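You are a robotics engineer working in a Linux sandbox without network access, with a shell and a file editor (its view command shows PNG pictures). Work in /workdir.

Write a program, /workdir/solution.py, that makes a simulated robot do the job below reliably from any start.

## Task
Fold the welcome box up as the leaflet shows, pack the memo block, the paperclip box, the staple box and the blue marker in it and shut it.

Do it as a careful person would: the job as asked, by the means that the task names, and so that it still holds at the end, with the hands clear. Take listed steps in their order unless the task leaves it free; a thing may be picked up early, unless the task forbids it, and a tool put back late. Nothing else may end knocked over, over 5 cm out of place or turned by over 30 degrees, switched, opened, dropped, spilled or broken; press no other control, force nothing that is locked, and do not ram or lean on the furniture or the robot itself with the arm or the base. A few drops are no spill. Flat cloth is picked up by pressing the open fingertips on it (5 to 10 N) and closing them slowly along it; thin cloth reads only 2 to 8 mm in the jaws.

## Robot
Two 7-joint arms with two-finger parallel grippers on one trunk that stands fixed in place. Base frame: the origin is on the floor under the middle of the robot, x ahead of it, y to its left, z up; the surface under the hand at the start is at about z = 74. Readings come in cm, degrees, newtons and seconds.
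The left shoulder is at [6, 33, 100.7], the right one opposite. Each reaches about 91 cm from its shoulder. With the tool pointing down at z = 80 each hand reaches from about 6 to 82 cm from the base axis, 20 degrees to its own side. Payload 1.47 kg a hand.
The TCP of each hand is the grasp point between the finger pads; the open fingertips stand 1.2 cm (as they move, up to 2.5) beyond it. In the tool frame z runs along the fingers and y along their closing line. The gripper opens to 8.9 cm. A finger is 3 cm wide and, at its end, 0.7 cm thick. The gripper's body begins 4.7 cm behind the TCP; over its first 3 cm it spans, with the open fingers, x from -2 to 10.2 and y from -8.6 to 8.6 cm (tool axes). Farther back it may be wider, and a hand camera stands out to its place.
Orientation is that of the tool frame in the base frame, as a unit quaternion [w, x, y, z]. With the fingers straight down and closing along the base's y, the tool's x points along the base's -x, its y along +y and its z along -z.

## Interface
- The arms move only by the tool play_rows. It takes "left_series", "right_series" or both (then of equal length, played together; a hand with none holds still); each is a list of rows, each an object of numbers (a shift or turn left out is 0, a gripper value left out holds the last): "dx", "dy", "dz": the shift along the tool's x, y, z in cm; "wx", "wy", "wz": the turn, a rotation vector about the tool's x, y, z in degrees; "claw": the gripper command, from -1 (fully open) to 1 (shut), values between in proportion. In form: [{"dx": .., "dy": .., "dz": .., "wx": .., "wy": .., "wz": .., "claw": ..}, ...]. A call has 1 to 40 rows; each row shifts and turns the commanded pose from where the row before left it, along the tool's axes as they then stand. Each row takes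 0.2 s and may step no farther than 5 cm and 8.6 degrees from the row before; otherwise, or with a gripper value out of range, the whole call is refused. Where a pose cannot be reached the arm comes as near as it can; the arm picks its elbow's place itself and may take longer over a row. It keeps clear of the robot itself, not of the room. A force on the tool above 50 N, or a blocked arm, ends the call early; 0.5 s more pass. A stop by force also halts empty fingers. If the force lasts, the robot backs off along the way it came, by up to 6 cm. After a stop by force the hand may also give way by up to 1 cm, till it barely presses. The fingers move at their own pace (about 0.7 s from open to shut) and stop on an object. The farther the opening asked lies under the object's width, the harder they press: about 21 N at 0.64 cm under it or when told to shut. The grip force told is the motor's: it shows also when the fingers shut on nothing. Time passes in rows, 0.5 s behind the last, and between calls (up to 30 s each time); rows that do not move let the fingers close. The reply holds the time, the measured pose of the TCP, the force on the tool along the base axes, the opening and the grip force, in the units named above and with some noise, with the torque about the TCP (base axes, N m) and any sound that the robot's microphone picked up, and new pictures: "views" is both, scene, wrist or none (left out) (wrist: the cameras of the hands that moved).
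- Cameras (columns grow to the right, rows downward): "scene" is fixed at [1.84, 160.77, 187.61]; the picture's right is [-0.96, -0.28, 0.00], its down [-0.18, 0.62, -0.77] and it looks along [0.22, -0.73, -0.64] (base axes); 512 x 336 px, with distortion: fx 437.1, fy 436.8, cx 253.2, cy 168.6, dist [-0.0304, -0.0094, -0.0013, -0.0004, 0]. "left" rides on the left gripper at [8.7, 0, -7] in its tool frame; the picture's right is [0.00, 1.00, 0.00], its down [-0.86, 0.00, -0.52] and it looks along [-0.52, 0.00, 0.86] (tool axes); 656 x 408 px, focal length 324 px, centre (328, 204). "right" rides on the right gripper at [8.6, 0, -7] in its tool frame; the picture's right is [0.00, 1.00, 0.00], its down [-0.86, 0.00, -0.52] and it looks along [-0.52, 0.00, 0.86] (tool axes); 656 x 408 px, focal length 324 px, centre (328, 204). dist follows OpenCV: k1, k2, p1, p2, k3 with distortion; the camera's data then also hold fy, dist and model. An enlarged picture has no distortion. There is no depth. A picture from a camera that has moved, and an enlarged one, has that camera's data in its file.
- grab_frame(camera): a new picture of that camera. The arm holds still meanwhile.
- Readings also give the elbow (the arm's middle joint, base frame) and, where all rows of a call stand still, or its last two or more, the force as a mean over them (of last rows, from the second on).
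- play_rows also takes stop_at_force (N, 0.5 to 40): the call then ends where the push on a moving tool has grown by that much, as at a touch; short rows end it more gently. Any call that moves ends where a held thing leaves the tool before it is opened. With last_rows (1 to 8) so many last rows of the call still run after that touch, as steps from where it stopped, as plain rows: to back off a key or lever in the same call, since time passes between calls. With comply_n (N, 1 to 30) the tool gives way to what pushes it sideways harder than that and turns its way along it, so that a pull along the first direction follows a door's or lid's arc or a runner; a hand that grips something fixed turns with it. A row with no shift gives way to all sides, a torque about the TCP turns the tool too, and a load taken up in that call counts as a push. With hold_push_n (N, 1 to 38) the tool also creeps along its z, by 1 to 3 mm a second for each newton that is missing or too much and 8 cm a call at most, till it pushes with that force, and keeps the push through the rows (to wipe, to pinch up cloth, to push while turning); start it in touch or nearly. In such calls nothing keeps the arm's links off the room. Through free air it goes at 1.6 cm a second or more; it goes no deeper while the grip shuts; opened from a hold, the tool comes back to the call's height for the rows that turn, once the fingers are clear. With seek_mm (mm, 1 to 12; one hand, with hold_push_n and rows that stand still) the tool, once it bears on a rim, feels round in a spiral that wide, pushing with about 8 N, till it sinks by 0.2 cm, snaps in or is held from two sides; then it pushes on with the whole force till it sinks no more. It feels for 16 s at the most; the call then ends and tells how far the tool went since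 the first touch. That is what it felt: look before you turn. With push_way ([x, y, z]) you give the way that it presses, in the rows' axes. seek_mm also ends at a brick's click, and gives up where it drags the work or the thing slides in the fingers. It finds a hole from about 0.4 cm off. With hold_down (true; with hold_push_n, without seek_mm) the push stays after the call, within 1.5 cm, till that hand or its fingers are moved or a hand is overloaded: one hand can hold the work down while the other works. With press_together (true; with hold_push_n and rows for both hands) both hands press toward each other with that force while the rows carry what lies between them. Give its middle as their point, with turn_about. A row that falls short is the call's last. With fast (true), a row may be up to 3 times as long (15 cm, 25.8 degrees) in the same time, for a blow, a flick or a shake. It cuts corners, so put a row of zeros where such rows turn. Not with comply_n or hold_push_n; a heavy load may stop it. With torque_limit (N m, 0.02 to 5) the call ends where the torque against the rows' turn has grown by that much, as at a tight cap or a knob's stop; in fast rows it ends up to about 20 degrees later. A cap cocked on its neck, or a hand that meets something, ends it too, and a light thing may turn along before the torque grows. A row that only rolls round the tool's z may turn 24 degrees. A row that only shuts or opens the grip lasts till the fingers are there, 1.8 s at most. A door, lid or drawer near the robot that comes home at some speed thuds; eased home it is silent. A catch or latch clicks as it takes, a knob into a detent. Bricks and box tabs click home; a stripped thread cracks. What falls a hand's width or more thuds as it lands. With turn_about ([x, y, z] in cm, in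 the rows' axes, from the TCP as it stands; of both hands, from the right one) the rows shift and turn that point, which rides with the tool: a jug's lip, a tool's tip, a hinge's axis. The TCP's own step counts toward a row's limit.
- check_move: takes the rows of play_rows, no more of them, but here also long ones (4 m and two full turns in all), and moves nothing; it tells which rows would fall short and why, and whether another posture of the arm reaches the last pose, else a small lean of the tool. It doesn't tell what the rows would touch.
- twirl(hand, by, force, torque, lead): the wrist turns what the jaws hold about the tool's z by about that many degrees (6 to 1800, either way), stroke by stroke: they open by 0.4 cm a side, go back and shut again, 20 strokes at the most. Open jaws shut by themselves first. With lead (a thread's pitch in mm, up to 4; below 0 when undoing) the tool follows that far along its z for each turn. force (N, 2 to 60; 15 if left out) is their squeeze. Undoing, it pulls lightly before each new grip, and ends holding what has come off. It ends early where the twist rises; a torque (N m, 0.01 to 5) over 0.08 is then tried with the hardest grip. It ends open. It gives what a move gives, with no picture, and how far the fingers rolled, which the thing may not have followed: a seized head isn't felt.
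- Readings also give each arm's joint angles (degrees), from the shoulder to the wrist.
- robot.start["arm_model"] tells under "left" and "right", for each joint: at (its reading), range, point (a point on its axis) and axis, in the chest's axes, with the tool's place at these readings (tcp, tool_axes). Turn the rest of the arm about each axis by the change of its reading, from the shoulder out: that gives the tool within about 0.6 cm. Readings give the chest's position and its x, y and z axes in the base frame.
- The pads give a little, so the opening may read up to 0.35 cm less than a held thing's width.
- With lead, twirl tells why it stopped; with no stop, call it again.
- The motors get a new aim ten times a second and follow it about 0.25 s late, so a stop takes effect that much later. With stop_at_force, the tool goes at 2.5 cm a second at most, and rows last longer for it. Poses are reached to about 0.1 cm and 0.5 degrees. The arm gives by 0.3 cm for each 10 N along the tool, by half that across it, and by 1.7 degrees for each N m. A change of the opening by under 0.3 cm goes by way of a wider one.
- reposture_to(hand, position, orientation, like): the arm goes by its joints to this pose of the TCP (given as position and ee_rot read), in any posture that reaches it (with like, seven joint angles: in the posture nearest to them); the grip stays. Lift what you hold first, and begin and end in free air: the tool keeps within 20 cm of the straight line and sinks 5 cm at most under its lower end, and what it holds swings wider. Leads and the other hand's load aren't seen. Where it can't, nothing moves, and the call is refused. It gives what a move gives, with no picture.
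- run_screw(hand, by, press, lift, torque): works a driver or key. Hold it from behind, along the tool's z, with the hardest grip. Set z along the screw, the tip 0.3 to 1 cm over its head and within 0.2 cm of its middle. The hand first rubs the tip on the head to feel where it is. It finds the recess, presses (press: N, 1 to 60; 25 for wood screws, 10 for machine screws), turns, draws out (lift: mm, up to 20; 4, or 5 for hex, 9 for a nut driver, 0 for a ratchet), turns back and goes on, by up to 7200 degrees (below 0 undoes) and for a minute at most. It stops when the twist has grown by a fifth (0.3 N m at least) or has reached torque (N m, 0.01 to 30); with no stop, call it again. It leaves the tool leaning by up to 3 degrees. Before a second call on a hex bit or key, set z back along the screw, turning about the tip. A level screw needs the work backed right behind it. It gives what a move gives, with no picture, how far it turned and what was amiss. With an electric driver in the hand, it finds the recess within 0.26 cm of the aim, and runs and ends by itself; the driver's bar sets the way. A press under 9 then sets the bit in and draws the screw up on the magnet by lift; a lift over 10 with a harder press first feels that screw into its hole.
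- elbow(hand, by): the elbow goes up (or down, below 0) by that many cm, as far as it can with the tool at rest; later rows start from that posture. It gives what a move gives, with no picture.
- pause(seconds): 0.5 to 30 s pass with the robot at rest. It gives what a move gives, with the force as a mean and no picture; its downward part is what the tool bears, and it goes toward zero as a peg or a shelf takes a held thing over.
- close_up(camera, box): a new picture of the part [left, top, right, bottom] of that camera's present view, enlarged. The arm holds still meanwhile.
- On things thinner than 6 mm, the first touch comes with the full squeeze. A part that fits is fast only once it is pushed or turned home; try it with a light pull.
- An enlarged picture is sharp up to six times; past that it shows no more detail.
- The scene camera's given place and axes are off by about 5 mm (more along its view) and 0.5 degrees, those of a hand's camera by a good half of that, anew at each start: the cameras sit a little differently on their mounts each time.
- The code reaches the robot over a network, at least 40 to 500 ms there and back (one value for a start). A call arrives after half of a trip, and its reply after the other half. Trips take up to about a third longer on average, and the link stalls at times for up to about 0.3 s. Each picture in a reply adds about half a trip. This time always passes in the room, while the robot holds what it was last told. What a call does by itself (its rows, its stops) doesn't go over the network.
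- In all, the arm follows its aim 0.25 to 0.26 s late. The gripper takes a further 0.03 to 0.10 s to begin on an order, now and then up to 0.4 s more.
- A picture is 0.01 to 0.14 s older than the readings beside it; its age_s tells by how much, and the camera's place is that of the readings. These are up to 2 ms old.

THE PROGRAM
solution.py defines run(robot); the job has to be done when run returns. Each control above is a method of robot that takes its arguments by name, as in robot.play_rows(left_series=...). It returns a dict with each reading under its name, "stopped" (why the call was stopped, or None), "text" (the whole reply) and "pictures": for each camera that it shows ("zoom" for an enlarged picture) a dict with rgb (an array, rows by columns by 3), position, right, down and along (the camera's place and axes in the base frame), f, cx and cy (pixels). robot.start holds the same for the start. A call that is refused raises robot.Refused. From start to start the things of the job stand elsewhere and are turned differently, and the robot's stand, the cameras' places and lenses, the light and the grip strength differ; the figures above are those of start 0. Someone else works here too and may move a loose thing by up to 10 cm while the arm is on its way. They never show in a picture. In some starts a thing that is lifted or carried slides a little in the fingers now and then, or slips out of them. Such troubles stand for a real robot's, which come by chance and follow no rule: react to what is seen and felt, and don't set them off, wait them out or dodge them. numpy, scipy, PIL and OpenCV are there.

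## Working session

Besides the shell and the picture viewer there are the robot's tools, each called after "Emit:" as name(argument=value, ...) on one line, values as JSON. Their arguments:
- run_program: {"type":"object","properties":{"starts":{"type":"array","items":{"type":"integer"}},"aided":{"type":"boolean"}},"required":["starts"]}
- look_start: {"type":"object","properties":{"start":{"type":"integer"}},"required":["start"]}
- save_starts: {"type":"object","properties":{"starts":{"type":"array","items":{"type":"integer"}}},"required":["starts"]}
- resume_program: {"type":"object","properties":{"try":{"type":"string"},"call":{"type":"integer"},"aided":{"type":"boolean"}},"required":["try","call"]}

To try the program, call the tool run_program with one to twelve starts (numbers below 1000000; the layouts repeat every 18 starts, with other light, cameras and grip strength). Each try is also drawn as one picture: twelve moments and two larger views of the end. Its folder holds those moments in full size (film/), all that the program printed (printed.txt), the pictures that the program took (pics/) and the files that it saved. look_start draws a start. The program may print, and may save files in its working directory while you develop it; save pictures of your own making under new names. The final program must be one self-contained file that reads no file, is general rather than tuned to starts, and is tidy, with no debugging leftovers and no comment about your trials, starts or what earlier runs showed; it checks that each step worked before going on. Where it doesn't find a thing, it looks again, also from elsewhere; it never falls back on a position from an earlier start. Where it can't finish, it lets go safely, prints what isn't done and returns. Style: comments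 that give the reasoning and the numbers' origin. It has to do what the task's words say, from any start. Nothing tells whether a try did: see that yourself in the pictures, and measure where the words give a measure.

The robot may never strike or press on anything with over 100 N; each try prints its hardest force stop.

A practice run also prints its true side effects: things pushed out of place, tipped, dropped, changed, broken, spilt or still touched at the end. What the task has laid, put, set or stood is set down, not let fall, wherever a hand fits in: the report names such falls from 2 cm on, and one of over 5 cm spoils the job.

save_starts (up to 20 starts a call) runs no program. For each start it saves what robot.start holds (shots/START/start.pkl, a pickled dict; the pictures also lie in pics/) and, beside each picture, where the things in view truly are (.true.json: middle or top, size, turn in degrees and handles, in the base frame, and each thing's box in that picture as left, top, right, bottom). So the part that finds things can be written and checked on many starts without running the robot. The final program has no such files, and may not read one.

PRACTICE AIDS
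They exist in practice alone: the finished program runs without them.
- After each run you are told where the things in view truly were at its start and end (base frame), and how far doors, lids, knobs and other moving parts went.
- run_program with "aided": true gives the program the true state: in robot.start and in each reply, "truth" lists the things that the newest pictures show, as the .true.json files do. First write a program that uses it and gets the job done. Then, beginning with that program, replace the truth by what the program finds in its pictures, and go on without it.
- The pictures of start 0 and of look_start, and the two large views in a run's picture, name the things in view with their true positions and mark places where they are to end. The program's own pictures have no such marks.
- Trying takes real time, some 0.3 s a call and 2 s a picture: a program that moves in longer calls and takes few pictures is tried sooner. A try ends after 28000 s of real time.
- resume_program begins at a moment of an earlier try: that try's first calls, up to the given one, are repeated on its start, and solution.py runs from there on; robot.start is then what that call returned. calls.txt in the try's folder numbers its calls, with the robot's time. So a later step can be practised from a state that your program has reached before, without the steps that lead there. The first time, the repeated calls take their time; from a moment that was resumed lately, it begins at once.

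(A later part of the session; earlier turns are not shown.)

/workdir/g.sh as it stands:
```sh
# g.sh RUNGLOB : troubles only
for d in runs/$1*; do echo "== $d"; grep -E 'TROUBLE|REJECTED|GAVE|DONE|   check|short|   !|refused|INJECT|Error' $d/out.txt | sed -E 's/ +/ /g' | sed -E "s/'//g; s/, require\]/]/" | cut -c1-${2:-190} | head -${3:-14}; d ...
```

Emit:
run_program(starts=[58,44,66,93,95,97,98,99], aided=true)

```text
start 58: the program ran to its end; ended at 932 s after 504 calls; force stops 0; side effects: none; picture: runs/061_start58/film.png
truly, at the start (base frame, cm): welcome box middle [45.8, 22.1, 74.1], turned 10.0 degrees; memo block middle [57.9, -16.5, 75.3], turned -82.0 degrees; welcome box inside top [45.8, 22.2, 74.3], turned 10.0 degrees; paperclip box middle [60.1, -7.0, 75.4], turned -166.0 degrees; staple box middle [52.7, -8.8, 75.3], turned -173.0 degrees; blue marker middle [59.8, -25.1, 75.3], turned 102.0 degrees; welcome box front wall middle [47.8, 10.5, 74.1], turned to -0.0 degrees (shut 90.0, open 0.0); welcome box wall top middle [48.3, 7.7, 74.1], turned to -0.0 degrees (shut 90.0, open 0.0); welcome box left front ear middle [35.8, 8.4, 74.1], turned to -0.0 degrees (shut 90.0, open 0.0); welcome box left side middle [33.8, 20.0, 74.1], turned to 0.0 degrees (shut 90.0, open 0.0); blue marker cap middle [55.1, -26.1, 75.3], turned 102.0 degrees; welcome box inner wall middle [48.8, 4.9, 74.1], turned to -0.0 degrees (shut 90.0, open 0.0); stationery tray middle [57.8, -16.0, 74.7], turned -170.0 degrees; welcome box right front ear middle [59.8, 12.5, 74.1], turned to -0.0 degrees (shut 90.0, open 0.0); welcome box right side middle [57.9, 24.1, 74.1], turned to 0.0 degrees (shut 90.0, open 0.0); welcome box back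 wall middle [43.8, 33.6, 74.1], turned to -0.0 degrees (shut 90.0, open 0.0)
truly, at the end (base frame, cm): welcome box wall top middle [42.0, 13.6, 79.2], turned to 90.9 degrees (shut 90.0, open 0.0); welcome box lid flap middle [41.8, 14.4, 77.2], turned to 87.5 degrees (shut 90.0, open 0.0); welcome box front wall middle [42.0, 13.2, 76.7], turned to 89.4 degrees (shut 90.0, open 0.0); welcome box inner wall middle [41.9, 13.9, 76.7], turned to 88.3 degrees (shut 90.0, open 0.0); welcome box lid middle [40.0, 22.9, 79.3], turned to 92.2 degrees (shut 90.0, open 0.0); welcome box back wall middle [38.3, 31.3, 76.7], turned to 87.5 degrees (shut 90.0, open 0.0); welcome box left side middle [30.7, 20.3, 76.7], turned to 89.4 degrees (shut 90.0, open 0.0); welcome box right side middle [49.6, 24.2, 76.7], turned to 89.8 degrees (shut 90.0, open 0.0); stationery tray middle [57.8, -16.0, 74.7], turned -170.0 degrees; welcome box leaflet middle [72.2, 28.2, 87.3], turned -89.0 degrees
truly, parts that move: welcome box front wall turns from 90 (shut) to 0 (open) degrees: -0 at the start, -0 to 90.7 on the way, 89.4 at the end; welcome box wall top turns from 90 (shut) to 0 (open) degrees: -0 at the start, -0 to 97 on the way, 90.9 at the end; welcome box left front ear turns from 90 (shut) to 0 (open) degrees: -0 at the start, -27.9 to 159.3 on the way, 89.6 at the end; welcome box left side turns from 90 (shut) to 0 (open) degrees: 0 at the start, 0 to 146.2 on the way, 89.4 at the end; welcome box inner wall turns from 90 (shut) to 0 (open) degrees: -0 at the start, -0 to 99.9 on the way, 88.3 at the end; welcome box right front ear turns from 90 (shut) to 0 (open) degrees: -0 at the start, -58.7 to 159.8 on the way, 89.6 at the end; welcome box right side turns from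 90 (shut) to 0 (open) degrees: 0 at the start, 0 to 154.7 on the way, 89.8 at the end; welcome box back wall turns from 90 (shut) to 0 (open) degrees: -0 at the start, -0.2 to 90.7 on the way, 87.5 at the end
done

start 44: the program ran to its end; ended at 995 s after 561 calls; force stops 1, the hardest at 50 N; side effects: none; picture: runs/061_start44/film.png
truly, at the start (base frame, cm): welcome box middle [38.3, 21.5, 74.1], turned -20.0 degrees; memo block middle [34.6, -21.5, 75.3], turned -128.0 degrees; welcome box inside top [38.3, 21.6, 74.3], turned -20.0 degrees; paperclip box middle [42.9, -16.4, 75.4], turned 148.0 degrees; staple box middle [36.4, -12.4, 75.3], turned 141.0 degrees; blue marker middle [29.8, -28.8, 75.3], turned 57.0 degrees; welcome box right front ear middle [45.8, 6.3, 74.1], turned to -0.0 degrees (shut 90.0, open 0.0); stationery tray middle [34.8, -21.1, 74.7], turned 144.0 degrees; welcome box right side middle [49.8, 17.3, 74.1], turned to 0.0 degrees (shut 90.0, open 0.0); welcome box front wall middle [34.3, 10.4, 74.1], turned to -0.0 degrees (shut 90.0, open 0.0); welcome box leaflet middle [69.7, 10.9, 87.3], turned -107.0 degrees; welcome box wall top middle [33.3, 7.7, 74.1], turned to -0.0 degrees (shut 90.0, open 0.0); welcome box inner wall middle [32.3, 5.1, 74.1], turned to -0.0 degrees (shut 90.0, open 0.0); blue plug middle [53.3, -37.8, 74.6], turned 0.0 degrees; welcome box right back ear middle [53.7, 28.3, 74.1], turned to 0.0 degrees (shut 90.0, open 0.0); welcome box left front ear middle [22.8, 14.6, 74.1], turned to -0.0 degrees (shut 90.0, open 0.0)
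truly, at the end (base frame, cm): welcome box wall top middle [40.8, 15.8, 79.3], turned to 90.3 degrees (shut 90.0, open 0.0); welcome box lid flap middle [40.6, 16.6, 77.2], turned to 87.5 degrees (shut 90.0, open 0.0); welcome box front wall middle [40.9, 15.5, 76.7], turned to 89.4 degrees (shut 90.0, open 0.0); welcome box inner wall middle [40.7, 16.2, 76.7], turned to 88.9 degrees (shut 90.0, open 0.0); welcome box lid middle [38.0, 24.9, 79.3], turned to 92.2 degrees (shut 90.0, open 0.0); welcome box leaflet middle [69.7, 10.9, 87.3], turned -107.0 degrees; welcome box left side middle [29.0, 21.4, 76.7], turned to 89.8 degrees (shut 90.0, open 0.0); welcome box back wall middle [35.5, 33.1, 76.7], turned to 87.5 degrees (shut 90.0, open 0.0); welcome box right side middle [47.4, 27.1, 76.7], turned to 89.9 degrees (shut 90.0, open 0.0); stationery tray middle [34.8, -21.1, 74.7], turned 144.0 degrees
truly, parts that move: welcome box right front ear turns from 90 (shut) to 0 (open) degrees: -0 at the start, -58.8 to 161.1 on the way, 89.6 at the end; welcome box right side turns from 90 (shut) to 0 (open) degrees: 0 at the start, 0 to 154.7 on the way, 89.9 at the end; welcome box front wall turns from 90 (shut) to 0 (open) degrees: -0 at the start, -0 to 90.7 on the way, 89.4 at the end; welcome box wall top turns from 90 (shut) to 0 (open) degrees: -0 at the start, -0 to 97.6 on the way, 90.3 at the end; welcome box inner wall turns from 90 (shut) to 0 (open) degrees: -0 at the start, -0 to 109.4 on the way, 88.9 at the end; welcome box right back ear turns from 90 (shut) to 0 (open) degrees: 0 at the start, -58.7 to 159.7 on the way, 89.5 at the end; welcome box left front ear turns from 90 (shut) to 0 (open) degrees: -0 at the start, -34.9 to 160.3 on the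 way, 89.6 at the end; welcome box back wall turns from 90 (shut) to 0 (open) degrees: -0 at the start, -0.1 to 90.7 on the way, 87.5 at the end
Trouble: the right arm was stopped.
Trouble: the right arm was stopped.
done

start 66: the program ran to its end; ended at 944 s after 528 calls; force stops 0; side effects: none; picture: runs/061_start66/film.png
truly, at the start (base frame, cm): welcome box middle [48.9, 20.3, 74.1], turned -8.0 degrees; memo block middle [57.3, -15.0, 75.3], turned -172.0 degrees; welcome box inside top [48.9, 20.5, 74.3], turned -8.0 degrees; paperclip box middle [66.9, -17.1, 75.4], turned 104.0 degrees; staple box middle [65.0, -9.7, 75.3], turned 97.0 degrees; blue marker middle [48.8, -16.9, 75.3], turned 13.0 degrees; welcome box front wall middle [47.3, 8.7, 74.1], turned to -0.0 degrees (shut 90.0, open 0.0); welcome box wall top middle [47.0, 5.8, 74.1], turned to -0.0 degrees (shut 90.0, open 0.0); welcome box inner wall middle [46.6, 3.0, 74.1], turned to -0.0 degrees (shut 90.0, open 0.0); welcome box left front ear middle [35.2, 10.3, 74.1], turned to -0.0 degrees (shut 90.0, open 0.0); welcome box left side middle [36.8, 21.9, 74.1], turned to 0.0 degrees (shut 90.0, open 0.0); welcome box right front ear middle [59.4, 7.0, 74.1], turned to -0.0 degrees (shut 90.0, open 0.0); welcome box right side middle [61.0, 18.7, 74.1], turned to 0.0 degrees (shut 90.0, open 0.0); blue marker cap middle [47.8, -12.2, 75.3], turned 13.0 degrees; welcome box back wall middle [50.4, 31.9, 74.1], turned to -0.0 degrees (shut 90.0, open 0.0); welcome box left back ear middle [38.3, 33.5, 74.1], turned to 0.0 degrees (shut 90.0, open 0.0)
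truly, at the end (base frame, cm): welcome box middle [47.4, 19.4, 74.1], turned 10.0 degrees; welcome box wall top middle [48.9, 10.6, 79.2], turned to 91.3 degrees (shut 90.0, open 0.0); welcome box lid flap middle [48.8, 11.5, 77.7], turned to 88.7 degrees (shut 90.0, open 0.0); welcome box front wall middle [49.0, 10.3, 76.7], turned to 89.4 degrees (shut 90.0, open 0.0); welcome box inner wall middle [48.9, 11.0, 76.7], turned to 87.9 degrees (shut 90.0, open 0.0); welcome box lid middle [47.3, 20.1, 79.5], turned to 90.7 degrees (shut 90.0, open 0.0); welcome box back wall middle [45.8, 28.5, 76.7], turned to 87.5 degrees (shut 90.0, open 0.0); stationery tray middle [57.8, -14.9, 74.7], turned 100.0 degrees; welcome box left lid wing middle [38.6, 18.1, 77.5], turned to 98.1 degrees (shut 90.0, open 0.0); welcome box left side middle [37.9, 17.7, 76.7], turned to 89.6 degrees (shut 90.0, open 0.0); welcome box right side middle [56.9, 21.1, 76.7], turned to 89.9 degrees (shut 90.0, open 0.0); welcome box leaflet middle [75.1, 23.2, 87.3], turned -94.0 degrees
truly, parts that move: welcome box front wall turns from 90 (shut) to 0 (open) degrees: -0 at the start, -0 to 90.6 on the way, 89.4 at the end; welcome box wall top turns from 90 (shut) to 0 (open) degrees: -0 at the start, -0 to 97.4 on the way, 91.3 at the end; welcome box inner wall turns from 90 (shut) to 0 (open) degrees: -0 at the start, -0 to 109.1 on the way, 87.9 at the end; welcome box left front ear turns from 90 (shut) to 0 (open) degrees: -0 at the start, -31.4 to 160.4 on the way, 89.6 at the end; welcome box left side turns from 90 (shut) to 0 (open) degrees: 0 at the start, 0 to 147.5 on the way, 89.6 at the end; welcome box right front ear turns from 90 (shut) to 0 (open) degrees: -0 at the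 start, -63.6 to 159.9 on the way, 89.6 at the end; welcome box right side turns from 90 (shut) to 0 (open) degrees: 0 at the start, 0 to 156.3 on the way, 89.9 at the end; welcome box back wall turns from 90 (shut) to 0 (open) degrees: -0 at the start, -0.1 to 90.8 on the way, 87.5 at the end
done

start 93: the program ran to its end; ended at 956 s after 549 calls; force stops 0; side effects: none; picture: runs/061_start93/film.png
truly, at the start (base frame, cm): welcome box middle [40.0, 8.8, 74.1], turned 13.0 degrees; memo block middle [46.4, -31.4, 75.3], turned -114.0 degrees; welcome box inside top [40.0, 8.9, 74.3], turned 13.0 degrees; paperclip box middle [53.3, -24.5, 75.4], turned 162.0 degrees; staple box middle [46.1, -22.1, 75.3], turned 155.0 degrees; blue marker middle [43.5, -39.7, 75.3], turned 71.0 degrees; welcome box right side middle [51.9, 11.5, 74.1], turned to 0.0 degrees (shut 90.0, open 0.0); welcome box front wall middle [42.7, -2.7, 74.1], turned to -0.0 degrees (shut 90.0, open 0.0); welcome box right front ear middle [54.5, 0.1, 74.1], turned to -0.0 degrees (shut 90.0, open 0.0); welcome box wall top middle [43.3, -5.5, 74.1], turned to -0.0 degrees (shut 90.0, open 0.0); welcome box leaflet middle [67.3, 15.6, 87.3], turned -89.0 degrees; welcome box inner wall middle [44.0, -8.2, 74.1], turned to -0.0 degrees (shut 90.0, open 0.0); welcome box back wall middle [37.3, 20.2, 74.1], turned to -0.0 degrees (shut 90.0, open 0.0); welcome box right back ear middle [49.2, 22.9, 74.1], turned to 0.0 degrees (shut 90.0, open 0.0); welcome box left side middle [28.1, 6.0, 74.1], turned to 0.0 degrees (shut 90.0, open 0.0); blue marker cap middle [39.0, -38.1, 75.3], turned 71.0 degrees
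truly, at the end (base frame, cm): welcome box wall top middle [34.2, 12.6, 79.2], turned to 91.0 degrees (shut 90.0, open 0.0); welcome box lid flap middle [34.2, 13.5, 77.3], turned to 87.7 degrees (shut 90.0, open 0.0); welcome box front wall middle [34.2, 12.3, 76.7], turned to 89.4 degrees (shut 90.0, open 0.0); welcome box inner wall middle [34.2, 13.0, 76.7], turned to 88.2 degrees (shut 90.0, open 0.0); welcome box lid middle [33.9, 22.2, 79.3], turned to 91.9 degrees (shut 90.0, open 0.0); welcome box right side middle [43.6, 21.8, 76.7], turned to 90.0 degrees (shut 90.0, open 0.0); welcome box left side middle [24.3, 21.2, 76.7], turned to 89.6 degrees (shut 90.0, open 0.0); welcome box back wall middle [33.6, 30.7, 76.7], turned to 87.5 degrees (shut 90.0, open 0.0); welcome box leaflet middle [67.3, 15.6, 87.3], turned -89.0 degrees
truly, parts that move: welcome box right side turns from 90 (shut) to 0 (open) degrees: 0 at the start, 0 to 154.4 on the way, 90 at the end; welcome box front wall turns from 90 (shut) to 0 (open) degrees: -0 at the start, -0 to 90.6 on the way, 89.4 at the end; welcome box right front ear turns from 90 (shut) to 0 (open) degrees: -0 at the start, -57.5 to 158.4 on the way, 89.6 at the end; welcome box wall top turns from 90 (shut) to 0 (open) degrees: -0 at the start, -0 to 97.9 on the way, 91 at the end; welcome box inner wall turns from 90 (shut) to 0 (open) degrees: -0 at the start, -0 to 109.5 on the way, 88.2 at the end; welcome box back wall turns from 90 (shut) to 0 (open) degrees: -0 at the start, -1 to 90.8 on the way, 87.5 at the end; welcome box right back ear turns from 90 (shut) to 0 (open) degrees: 0 at the start, -57.5 to 160.8 on the way, 89.6 at the end; welcome box left side turns from 90 (shut) to 0 (open)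 degrees: 0 at the start, 0 to 146.7 on the way, 89.6 at the end
Trouble: the box isn't where it was.
done

start 95: the program ran to its end; ended at 958 s after 544 calls; force stops 0; side effects: none; picture: runs/061_start95/film.png
truly, at the start (base frame, cm): welcome box middle [43.2, 22.4, 74.1], turned -8.0 degrees; memo block middle [48.8, -19.7, 75.3], turned -11.0 degrees; welcome box inside top [43.2, 22.5, 74.3], turned -8.0 degrees; paperclip box middle [40.5, -14.6, 75.4], turned -95.0 degrees; staple box middle [39.8, -22.2, 75.3], turned -102.0 degrees; blue marker middle [57.5, -20.7, 75.3], turned 174.0 degrees; welcome box front wall middle [41.6, 10.7, 74.1], turned to -0.0 degrees (shut 90.0, open 0.0); welcome box wall top middle [41.1, 7.9, 74.1], turned to -0.0 degrees (shut 90.0, open 0.0); welcome box inner wall middle [40.8, 5.1, 74.1], turned to -0.0 degrees (shut 90.0, open 0.0); welcome box right front ear middle [53.6, 9.0, 74.1], turned to -0.0 degrees (shut 90.0, open 0.0); welcome box right side middle [55.3, 20.6, 74.1], turned to 0.0 degrees (shut 90.0, open 0.0); welcome box left front ear middle [29.5, 12.4, 74.1], turned to -0.0 degrees (shut 90.0, open 0.0); welcome box left side middle [31.1, 24.1, 74.1], turned to 0.0 degrees (shut 90.0, open 0.0); stationery tray middle [48.3, -19.7, 74.7], turned -99.0 degrees; welcome box leaflet middle [70.9, 21.0, 87.3], turned -89.0 degrees; welcome box back wall middle [44.8, 34.0, 74.1], turned to -0.0 degrees (shut 90.0, open 0.0)
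truly, at the end (base frame, cm): welcome box middle [40.2, 22.9, 74.1], turned 14.0 degrees; welcome box wall top middle [42.4, 14.3, 79.2], turned to 91.2 degrees (shut 90.0, open 0.0); welcome box lid flap middle [42.2, 15.1, 77.7], turned to 88.7 degrees (shut 90.0, open 0.0); welcome box front wall middle [42.5, 14.0, 76.7], turned to 89.4 degrees (shut 90.0, open 0.0); welcome box inner wall middle [42.3, 14.7, 76.7], turned to 88.0 degrees (shut 90.0, open 0.0); welcome box lid middle [40.0, 23.6, 79.5], turned to 90.7 degrees (shut 90.0, open 0.0); welcome box back wall middle [37.9, 31.9, 76.7], turned to 87.5 degrees (shut 90.0, open 0.0); welcome box left side middle [30.9, 20.5, 76.7], turned to 89.5 degrees (shut 90.0, open 0.0); welcome box right side middle [49.6, 25.3, 76.7], turned to 89.8 degrees (shut 90.0, open 0.0); stationery tray middle [48.3, -19.7, 74.7], turned -99.0 degrees; welcome box leaflet middle [70.9, 21.0, 87.3], turned -89.0 degrees
truly, parts that move: welcome box front wall turns from 90 (shut) to 0 (open) degrees: -0 at the start, -0 to 90.6 on the way, 89.4 at the end; welcome box wall top turns from 90 (shut) to 0 (open) degrees: -0 at the start, -0 to 97.7 on the way, 91.2 at the end; welcome box inner wall turns from 90 (shut) to 0 (open) degrees: -0 at the start, -0 to 108.9 on the way, 88 at the end; welcome box right front ear turns from 90 (shut) to 0 (open) degrees: -0 at the start, -61 to 158.8 on the way, 89.6 at the end; welcome box right side turns from 90 (shut) to 0 (open) degrees: 0 at the start, 0 to 155.4 on the way, 89.8 at the end; welcome box left front ear turns from 90 (shut) to 0 (open) degrees: -0 at the start, -28.2 to 159.3 on the way, 89.6 at the end; welcome box left side turns from 90 (shut) to 0 (open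) degrees: 0 at the start, 0 to 146.9 on the way, 89.5 at the end; welcome box back wall turns from 90 (shut) to 0 (open) degrees: -0 at the start, -0 to 90.8 on the way, 87.5 at the end
Trouble: a finger has landed on the staple box or on a neighbour.
done

start 97: the program ran to its end; ended at 1078 s after 528 calls; force stops 0; side effects: none; picture: runs/061_start97/film.png
truly, at the start (base frame, cm): welcome box middle [49.1, 7.3, 74.1], turned 17.0 degrees; memo block middle [44.2, -32.7, 75.3], turned -52.0 degrees; welcome box inside top [49.1, 7.5, 74.3], turned 17.0 degrees; paperclip box middle [41.3, -23.3, 75.4], turned -136.0 degrees; staple box middle [35.8, -28.6, 75.3], turned -143.0 degrees; blue marker middle [50.1, -39.1, 75.3], turned 132.0 degrees; stationery tray middle [43.9, -32.3, 74.7], turned -140.0 degrees; blue marker cap middle [46.6, -42.3, 75.3], turned 133.0 degrees; welcome box left side middle [37.4, 3.9, 74.1], turned to 0.0 degrees (shut 90.0, open 0.0); welcome box left front ear middle [40.8, -7.4, 74.1], turned to -0.0 degrees (shut 90.0, open 0.0); welcome box left back ear middle [34.1, 15.1, 74.1], turned to 0.0 degrees (shut 90.0, open 0.0); welcome box inner wall middle [54.1, -9.4, 74.1], turned to -0.0 degrees (shut 90.0, open 0.0); welcome box front wall middle [52.5, -3.9, 74.1], turned to -0.0 degrees (shut 90.0, open 0.0); welcome box back wall middle [45.8, 18.6, 74.1], turned to -0.0 degrees (shut 90.0, open 0.0); welcome box wall top middle [53.3, -6.7, 74.1], turned to -0.0 degrees (shut 90.0, open 0.0); blue plug middle [58.3, -52.8, 74.6], turned 0.0 degrees
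truly, at the end (base frame, cm): welcome box wall top middle [45.4, 11.4, 79.2], turned to 90.6 degrees (shut 90.0, open 0.0); welcome box lid flap middle [45.3, 12.3, 77.4], turned to 87.9 degrees (shut 90.0, open 0.0); welcome box front wall middle [45.5, 11.1, 76.7], turned to 89.4 degrees (shut 90.0, open 0.0); welcome box inner wall middle [45.3, 11.8, 76.7], turned to 88.6 degrees (shut 90.0, open 0.0); welcome box lid middle [43.6, 20.8, 79.4], turned to 91.7 degrees (shut 90.0, open 0.0); welcome box back wall middle [41.9, 29.2, 76.7], turned to 87.5 degrees (shut 90.0, open 0.0); welcome box left lid wing middle [35.0, 18.8, 77.4], turned to 102.3 degrees (shut 90.0, open 0.0); welcome box left side middle [34.2, 18.3, 76.7], turned to 89.5 degrees (shut 90.0, open 0.0); welcome box right side middle [53.2, 22.0, 76.7], turned to 90.3 degrees (shut 90.0, open 0.0); welcome box leaflet middle [75.3, 7.1, 87.3], turned -81.0 degrees
truly, parts that move: welcome box left side turns from 90 (shut) to 0 (open) degrees: 0 at the start, 0 to 147 on the way, 89.5 at the end; welcome box left front ear turns from 90 (shut) to 0 (open) degrees: -0 at the start, -28.9 to 160.5 on the way, 89.6 at the end; welcome box left back ear turns from 90 (shut) to 0 (open) degrees: 0 at the start, -28.8 to 159.8 on the way, 89.4 at the end; welcome box inner wall turns from 90 (shut) to 0 (open) degrees: -0 at the start, -0 to 99.4 on the way, 88.6 at the end; welcome box front wall turns from 90 (shut) to 0 (open) degrees: -0 at the start, -0 to 90.8 on the way, 89.4 at the end; welcome box back wall turns from 90 (shut) to 0 (open) degrees: -0 at the start, -0 to 90.8 on the way, 87.5 at the end; welcome box wall top turns from 90 (shut) to 0 (open) degrees: -0 at the start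, -0 to 98.1 on the way, 90.6 at the end; welcome box right side turns from 90 (shut) to 0 (open) degrees: 0 at the start, 0 to 154.6 on the way, 90.3 at the end
done

start 98: the program ran to its end; ended at 1171 s after 564 calls; force stops 0; side effects: none; picture: runs/061_start98/film.png
truly, at the start (base frame, cm): welcome box middle [38.3, 21.5, 74.1], turned -20.0 degrees; memo block middle [34.6, -21.5, 75.3], turned -128.0 degrees; welcome box inside top [38.3, 21.6, 74.3], turned -20.0 degrees; paperclip box middle [42.9, -16.4, 75.4], turned 148.0 degrees; staple box middle [36.4, -12.4, 75.3], turned 141.0 degrees; blue marker middle [29.8, -28.8, 75.3], turned 57.0 degrees; blue plug middle [53.3, -37.8, 74.6], turned 0.0 degrees; welcome box right front ear middle [45.8, 6.3, 74.1], turned to -0.0 degrees (shut 90.0, open 0.0); welcome box right side middle [49.8, 17.3, 74.1], turned to 0.0 degrees (shut 90.0, open 0.0); black plug middle [57.2, -41.8, 74.6], turned 0.0 degrees; red plug middle [45.5, -46.8, 74.6], turned 0.0 degrees; welcome box front wall middle [34.3, 10.4, 74.1], turned to -0.0 degrees (shut 90.0, open 0.0); welcome box wall top middle [33.3, 7.7, 74.1], turned to -0.0 degrees (shut 90.0, open 0.0); yellow plug middle [49.4, -48.6, 74.6], turned 0.0 degrees; green plug middle [61.1, -39.6, 74.6], turned 0.0 degrees; welcome box inner wall middle [32.3, 5.1, 74.1], turned to -0.0 degrees (shut 90.0, open 0.0)
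truly, at the end (base frame, cm): welcome box middle [34.4, 20.6, 74.1], turned 1.0 degrees; welcome box wall top middle [34.5, 11.7, 79.2], turned to 91.5 degrees (shut 90.0, open 0.0); welcome box lid flap middle [34.5, 12.6, 77.2], turned to 87.5 degrees (shut 90.0, open 0.0); welcome box front wall middle [34.5, 11.4, 76.7], turned to 89.4 degrees (shut 90.0, open 0.0); welcome box inner wall middle [34.5, 12.1, 76.7], turned to 87.7 degrees (shut 90.0, open 0.0); welcome box lid middle [34.4, 21.3, 79.3], turned to 92.2 degrees (shut 90.0, open 0.0); welcome box right side middle [44.0, 20.7, 76.7], turned to 90.6 degrees (shut 90.0, open 0.0); welcome box left side middle [24.8, 20.5, 76.7], turned to 89.8 degrees (shut 90.0, open 0.0); welcome box back wall middle [34.3, 29.9, 76.7], turned to 87.5 degrees (shut 90.0, open 0.0); stationery tray middle [34.8, -21.1, 74.7], turned 144.0 degrees; welcome box leaflet middle [69.7, 10.9, 87.3], turned -107.0 degrees
truly, parts that move: welcome box right front ear turns from 90 (shut) to 0 (open) degrees: -0 at the start, -60.1 to 160 on the way, 89.6 at the end; welcome box right side turns from 90 (shut) to 0 (open) degrees: 0 at the start, 0 to 155.2 on the way, 90.6 at the end; welcome box front wall turns from 90 (shut) to 0 (open) degrees: -0 at the start, -0 to 90.7 on the way, 89.4 at the end; welcome box wall top turns from 90 (shut) to 0 (open) degrees: -0 at the start, -0 to 97.5 on the way, 91.5 at the end; welcome box inner wall turns from 90 (shut) to 0 (open) degrees: -0 at the start, -0 to 109.5 on the way, 87.7 at the end; welcome box right back ear turns from 90 (shut) to 0 (open) degrees: 0 at the start, -60.1 to 159.1 on the way, 89.5 at the end; welcome box back wall turns from 90 (shut) to 0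 (open) degrees: -0 at the start, -0.3 to 90.7 on the way, 87.5 at the end; welcome box lid turns from 90 (shut) to 0 (open) degrees: 0 at the start, -1.9 to 92.2 on the way, 92.2 at the end
Trouble: the right arm was stopped.
Trouble: the far back ear stands at only -10 degrees.
done

start 99: the program ran to its end; ended at 906 s after 517 calls; force stops 0; side effects: none; picture: runs/061_start99/film.png
truly, at the start (base frame, cm): welcome box middle [39.0, 11.4, 74.1], turned 12.0 degrees; memo block middle [42.2, -28.1, 75.3], turned 38.0 degrees; welcome box inside top [39.0, 11.5, 74.3], turned 12.0 degrees; paperclip box middle [32.8, -30.9, 75.4], turned -46.0 degrees; staple box middle [38.1, -36.5, 75.3], turned -53.0 degrees; blue marker middle [48.6, -22.2, 75.3], turned -138.0 degrees; welcome box wall top middle [42.1, -2.9, 74.1], turned to -0.0 degrees (shut 90.0, open 0.0); welcome box front wall middle [41.5, -0.1, 74.1], turned to -0.0 degrees (shut 90.0, open 0.0); welcome box inner wall middle [42.7, -5.7, 74.1], turned to -0.0 degrees (shut 90.0, open 0.0); welcome box right front ear middle [53.4, 2.4, 74.1], turned to -0.0 degrees (shut 90.0, open 0.0); welcome box right side middle [51.0, 13.9, 74.1], turned to 0.0 degrees (shut 90.0, open 0.0); welcome box left front ear middle [29.6, -2.7, 74.1], turned to -0.0 degrees (shut 90.0, open 0.0); stationery tray middle [41.8, -28.4, 74.7], turned -50.0 degrees; red plug middle [45.5, -56.8, 74.6], turned 0.0 degrees; blue plug middle [53.3, -47.8, 74.6], turned 0.0 degrees; welcome box leaflet middle [69.2, 15.3, 87.3], turned -86.0 degrees
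truly, at the end (base frame, cm): welcome box middle [34.5, 24.1, 74.1], turned 5.0 degrees; welcome box wall top middle [35.2, 15.3, 79.3], turned to 89.8 degrees (shut 90.0, open 0.0); welcome box lid flap middle [35.2, 16.1, 77.2], turned to 87.4 degrees (shut 90.0, open 0.0); welcome box front wall middle [35.3, 14.9, 76.7], turned to 89.4 degrees (shut 90.0, open 0.0); welcome box inner wall middle [35.2, 15.7, 76.7], turned to 89.4 degrees (shut 90.0, open 0.0); welcome box lid middle [34.4, 24.8, 79.3], turned to 92.2 degrees (shut 90.0, open 0.0); welcome box left side middle [24.9, 23.3, 76.7], turned to 89.6 degrees (shut 90.0, open 0.0); welcome box right side middle [44.1, 24.9, 76.7], turned to 90.0 degrees (shut 90.0, open 0.0); welcome box back wall middle [33.7, 33.3, 76.7], turned to 87.6 degrees (shut 90.0, open 0.0); welcome box leaflet middle [69.2, 15.3, 87.3], turned -86.0 degrees
truly, parts that move: welcome box wall top turns from 90 (shut) to 0 (open) degrees: -0 at the start, -0 to 97.9 on the way, 89.8 at the end; welcome box front wall turns from 90 (shut) to 0 (open) degrees: -0 at the start, -0 to 90.9 on the way, 89.4 at the end; welcome box inner wall turns from 90 (shut) to 0 (open) degrees: -0 at the start, -0 to 109.2 on the way, 89.4 at the end; welcome box right front ear turns from 90 (shut) to 0 (open) degrees: -0 at the start, -56.5 to 160.7 on the way, 89.6 at the end; welcome box right side turns from 90 (shut) to 0 (open) degrees: 0 at the start, 0 to 154.1 on the way, 90 at the end; welcome box left front ear turns from 90 (shut) to 0 (open) degrees: -0 at the start, -34.3 to 160.7 on the way, 89.6 at the end; welcome box left side turns from 90 (shut) to 0 (open) degrees: 0 at the start, 0 to 148.2 on the way, 89.6 at the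 end; welcome box right lid wing turns from 90 (shut) to 0 (open) degrees: 0 at the start, -0.5 to 165.6 on the way, 98.5 at the end
done
```

```bash
cd /workdir && sh g.sh 061 220 20
```

```text
== runs/061_start44
 * 75 ow 1: the arm would meet the other arm; short by 1.1 cm and 0.0 degrees) right joints allow a turn about the tools z of
TROUBLE 75 the right arm was stopped | [fold_sides, steady, hop, lift, shift, move]
 * 77 ow 1: the arm would meet the other arm; short by 1.5 cm and 0.0 degrees) right joints allow a turn about the tools z of
 * 78 ow 1: the arm would meet the other arm; short by 2.9 cm and 0.0 degrees) right joints allow a turn about the tools z of
 ! 94 stopped in row 5 (right hand): the force on the tool passed its limit at 50 N (the readings are from after the stop); the commanded pose is now the me
TROUBLE 94 the right arm was stopped | [fold_sides, steady, hold, press, move]
DONE 561 1322
== runs/061_start58
DONE 504 1239
== runs/061_start66
DONE 528 1273
== runs/061_start93
121 hop<steady<fold_ears 524:0.54/357:0.51 err[0.1 0.17] 3.9 REJECTED
TROUBLE 121 the box isnt where it was | [fold_ears, steady, hop, see]
DONE 549 1261
== runs/061_start95
TROUBLE 440 a finger has landed on the staple box or on a neighbour | [pack_all, pack, pick]
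DONE 544 1288
== runs/061_start97
DONE 528 1385
== runs/061_start98
 * 77 ow 1: the arm would meet the other arm; short by 1.1 cm and 0.0 degrees) right joints allow a turn about the tools z of
TROUBLE 77 the right arm was stopped | [fold_sides, steady, hop, lift, shift, move]
 * 79 ow 1: the arm would meet the other arm; short by 1.5 cm and 0.0 degrees) right joints allow a turn about the tools z of
 * 80 ow 1: the arm would meet the other arm; short by 2.8 cm and 0.0 degrees) right joints allow a turn about the tools z of
 * 81 ow 1: the arm would meet the other arm; short by 3.8 cm and 2.0 degrees) right joints allow a turn about the tools z of
TROUBLE 151 the far back ear stands at only -10 degrees | [fold_ears, fold_ear, check]
DONE 564 1420
== runs/061_start99
DONE 517 1238
```

```bash
cd /workdir && sed -n 1,30p runs/061_start44/out.txt | cut -c1-220; cat lg2.py; python3 lg2.py 61s44 lr 62-100
```

```text
== 0 find the blank [0s]
6 survey<calibrate 548:0.93/830:0.93 err[-0.44 -0.19] 0.3
layout 8 None
  mounts [ 0.21 -0.    0.12 -0.02  0.15 -0.05] [ 0.   -0.16 -0.11  0.04 -0.24  0.06] [38.21 21.39 74.  ] -19.7 leaflet [23.54  0.43] 3
== 30 fold the side walls [61s]
36 go<hop<steady 656:0.94/275:0.97/685:0.95 err[-0.05 -0.01] 0.3
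46 go<fold_side<fold_sides 709:0.95/159:1.00 err[-0.05  0.06] 0.2
57 check<fold_side<fold_sides 345:0.98 err[-0.01  0.  ] -0.3 NS=88(88) NFE=-17(-17) NBE=-17(-17)
  place [-4.5 10. ] -10 home [-4.39 10.05] -10
69 go<hop<bring 699:0.97/630:0.93/456:0.93 err[-0.01 -0.02] -0.3
   * 75 ow 1: the arm would meet the other arm; short by 1.1 cm and 0.0 degrees) right joints allow a turn about the tool's z of
TROUBLE 75 the right arm was stopped | ['fold_sides', 'steady', 'hop', 'lift', 'shift', 'move']
   * 77 ow 1: the arm would meet the other arm; short by 1.5 cm and 0.0 degrees) right joints allow a turn about the tool's z of
   * 78 ow 1: the arm would meet the other arm; short by 2.9 cm and 0.0 degrees) right joints allow a turn about the tool's z of
83 survey 594:0.91/818:0.95 err[-0.01 -0.02] -0.1
91 go<hop<steady 636:0.97/630:0.91/343:0.98 err[0. 0.] -0.1
   ! 94 stopped in row 5 (right hand): the force on the tool passed its limit at 50 N (the readings are from after the stop); the commanded pose is now the me
TROUBLE 94 the right arm was stopped | ['fold_sides', 'steady', 'hold', 'press', 'move']
102 survey 595:0.92/822:0.95 err[-0.03 -0.03] -0.1
110 go<hop<steady 641:0.97/653:0.92/348:0.98 err[-0.01  0.02] -0.1
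120 go<fold_side<fold_sides 592:0.88/183:0.92 err[-0.03 -0.13] -0.2
132 check<fold_side<fold_sides 348:0.97 err[ 0.04 -0.2 ] 0.3 FS=93(92) FFE=-32(-31) FBE=-31(-31)
== 132 fold the back ears [261s]
  place [ 3. -2.] 20 home [-1.77  8.21] 11
140 hop<bring<steady 805:0.92/481:0.93 err[-0.01 -0.09] 0.4
150 hop<steady<fold_ears 615:0.94/315:0.99 err[ 0.02 -0.06] 0.5
160 go<fold_ear<fold_ears 570:0.94/334:0.94 err[-0.04 -0.09] 0.5
167 check<fold_ear<fold_ears 389:0.93 err[-0.05  0.09] 0.5 FBE=95(91)
174 go<fold_ear<fold_ears 792:0.91/392:0.92 err[-0.07 -0.06] 0.5
181 check<fold_ear<fold_ears 417:0.93 err[-0.11 -0.06] 0.4 NBE=89(91)
import sys,glob,pickle,numpy as np
# compact: lg2.py 57s66 l 88-99
r,_,st=sys.argv[1].partition('s'); run=sorted(glob.glob(f'/workdir/runs/{int(r):03d}_start{st}'))[0]
log=pickle.load(open(run+'/log.pkl','rb')); off=log[0]['n']
for a in sys.argv[3:]:
  lo,_,hi=a.partition('-')
  for n in range(int(lo),int(hi or lo)+1):
    e=log[n-off]; r=e['r']; k=e['kw']
    if e['name'] in('grab_frame','check_move'): continue
    d=''.join(f"{x[0]}{len(v)}" if 'series' in x else f" p{v:.0f}" if x=='hold_push_n' else f" s{v}" if x in('stop_at_force','seconds') else '' for x,v in k.items()) or e['name'][:4]
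    print(n,d,*[f"{r[s+'_position']} F{np.round(r[s+'_force']).astype(int).tolist()} w{r[s+'_width']} g{r[s+'_grip_force']:.0f}".replace(', ',' ') for s in('left','right') if s[0] in sys.argv[2]],(r.get('stopped') or '')[:60])
62 r8 [47.33 46.84 106.99] F[0 -1 -1] w5.61 g0 [32.27 3.43 106.81] F[0 0 0] w5.94 g0 
63 repo [47.32 46.86 107.0] F[0 0 0] w5.61 g0 [32.14 3.54 106.93] F[1 1 0] w5.94 g0 
65 repo [47.33 46.86 107.0] F[0 0 0] w5.61 g0 [32.13 3.54 106.93] F[0 -1 0] w5.94 g0 
67 r8 [47.32 46.86 107.0] F[0 0 0] w5.61 g0 [28.53 22.37 85.06] F[-1 -1 0] w5.03 g0 
70 r2 [47.33 46.86 107.0] F[0 0 0] w5.61 g0 [28.51 22.72 79.3] F[0 0 1] w5.03 g0 
71 r2 [47.32 46.86 107.0] F[1 0 -1] w5.61 g0 [28.54 22.71 79.26] F[0 0 0] w0.28 g25 
72 r13 [47.32 46.85 107.0] F[-1 0 0] w5.61 g0 [28.07 35.29 79.27] F[0 0 1] w0.28 g25 
73 r2 [47.32 46.86 107.0] F[0 0 0] w5.61 g0 [28.01 35.26 79.2] F[-1 0 0] w5.01 g0 
74 l3 [50.78 55.92 107.07] F[0 0 1] w5.61 g0 [28.01 35.26 79.22] F[0 0 -1] w5.01 g0 
75 r2 [50.77 55.9 106.99] F[0 -1 0] w5.61 g0 [28.03 35.23 81.0] F[1 0 0] w5.01 g0 
76 r2 [50.78 55.9 106.99] F[0 0 1] w5.61 g0 [28.04 35.19 81.05] F[0 0 0] w7.01 g0 
77 r4 [50.77 55.9 106.99] F[0 1 1] w5.61 g0 [28.02 35.19 81.05] F[1 0 1] w7.01 g0 
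78 r2 [50.77 55.91 106.99] F[0 -1 -1] w5.61 g0 [28.01 35.19 81.17] F[0 0 0] w7.01 g0 
79 r9 [50.76 55.89 107.0] F[0 0 1] w5.61 g0 [27.37 14.25 106.97] F[0 1 0] w7.01 g0 
80 repo [50.77 55.9 106.99] F[0 0 0] w5.61 g0 [18.26 6.4 109.97] F[0 0 0] w7.01 g0 
81 repo [45.73 55.23 109.95] F[0 0 0] w5.61 g0 [18.29 6.42 109.99] F[-1 0 1] w7.01 g0 
84 l2 [50.55 56.0 107.04] F[0 0 0] w5.61 g0 [18.3 6.41 109.99] F[-1 -1 0] w7.01 g0 
85 r4 [50.55 55.99 107.05] F[0 1 0] w5.61 g0 [27.65 14.41 107.03] F[1 -1 0] w7.01 g0 
87 repo [50.55 56.0 107.05] F[0 0 0] w5.61 g0 [27.56 14.35 106.97] F[0 1 1] w7.01 g0 
89 r7 [50.56 56.0 107.04] F[0 1 0] w5.61 g0 [33.9 27.59 85.05] F[0 0 1] w5.6 g0 
92 r2 [50.55 56.0 107.04] F[0 -1 0] w5.61 g0 [33.9 27.8 77.49] F[0 -1 1] w5.6 g0 
93 r8 p10 [50.54 55.98 107.06] F[1 0 0] w5.61 g0 [33.94 28.08 76.89] F[0 -3 10] w5.64 g2 
94 r8 p34 [50.55 56.0 107.04] F[-1 1 0] w5.61 g0 [34.1 28.23 76.95] F[-1 -1 3] w5.52 g0 stopped in row 5 (right hand): the force on the tool passed 
95 r2 [50.55 56.0 107.04] F[0 0 -1] w5.61 g0 [34.05 28.25 76.79] F[1 -1 0] w7.55 g0 
96 r4 [50.56 56.0 107.04] F[0 0 1] w5.61 g0 [32.53 25.53 81.82] F[0 0 -1] w7.55 g0 
97 r2 [50.56 55.99 107.04] F[0 0 -1] w5.61 g0 [32.54 25.65 87.92] F[0 0 0] w7.55 g0 
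98 r6 [50.57 56.01 107.03] F[0 -1 0] w5.61 g0 [27.8 14.1 106.87] F[0 0 0] w7.55 g0 
99 repo [50.56 55.98 107.04] F[0 0 0] w5.61 g0 [18.47 6.32 110.01] F[0 0 -1] w7.55 g0 
100 repo [45.68 55.27 109.96] F[0 1 0] w5.61 g0 [18.46 6.37 110.0] F[0 0 2] w7.55 g0 
```

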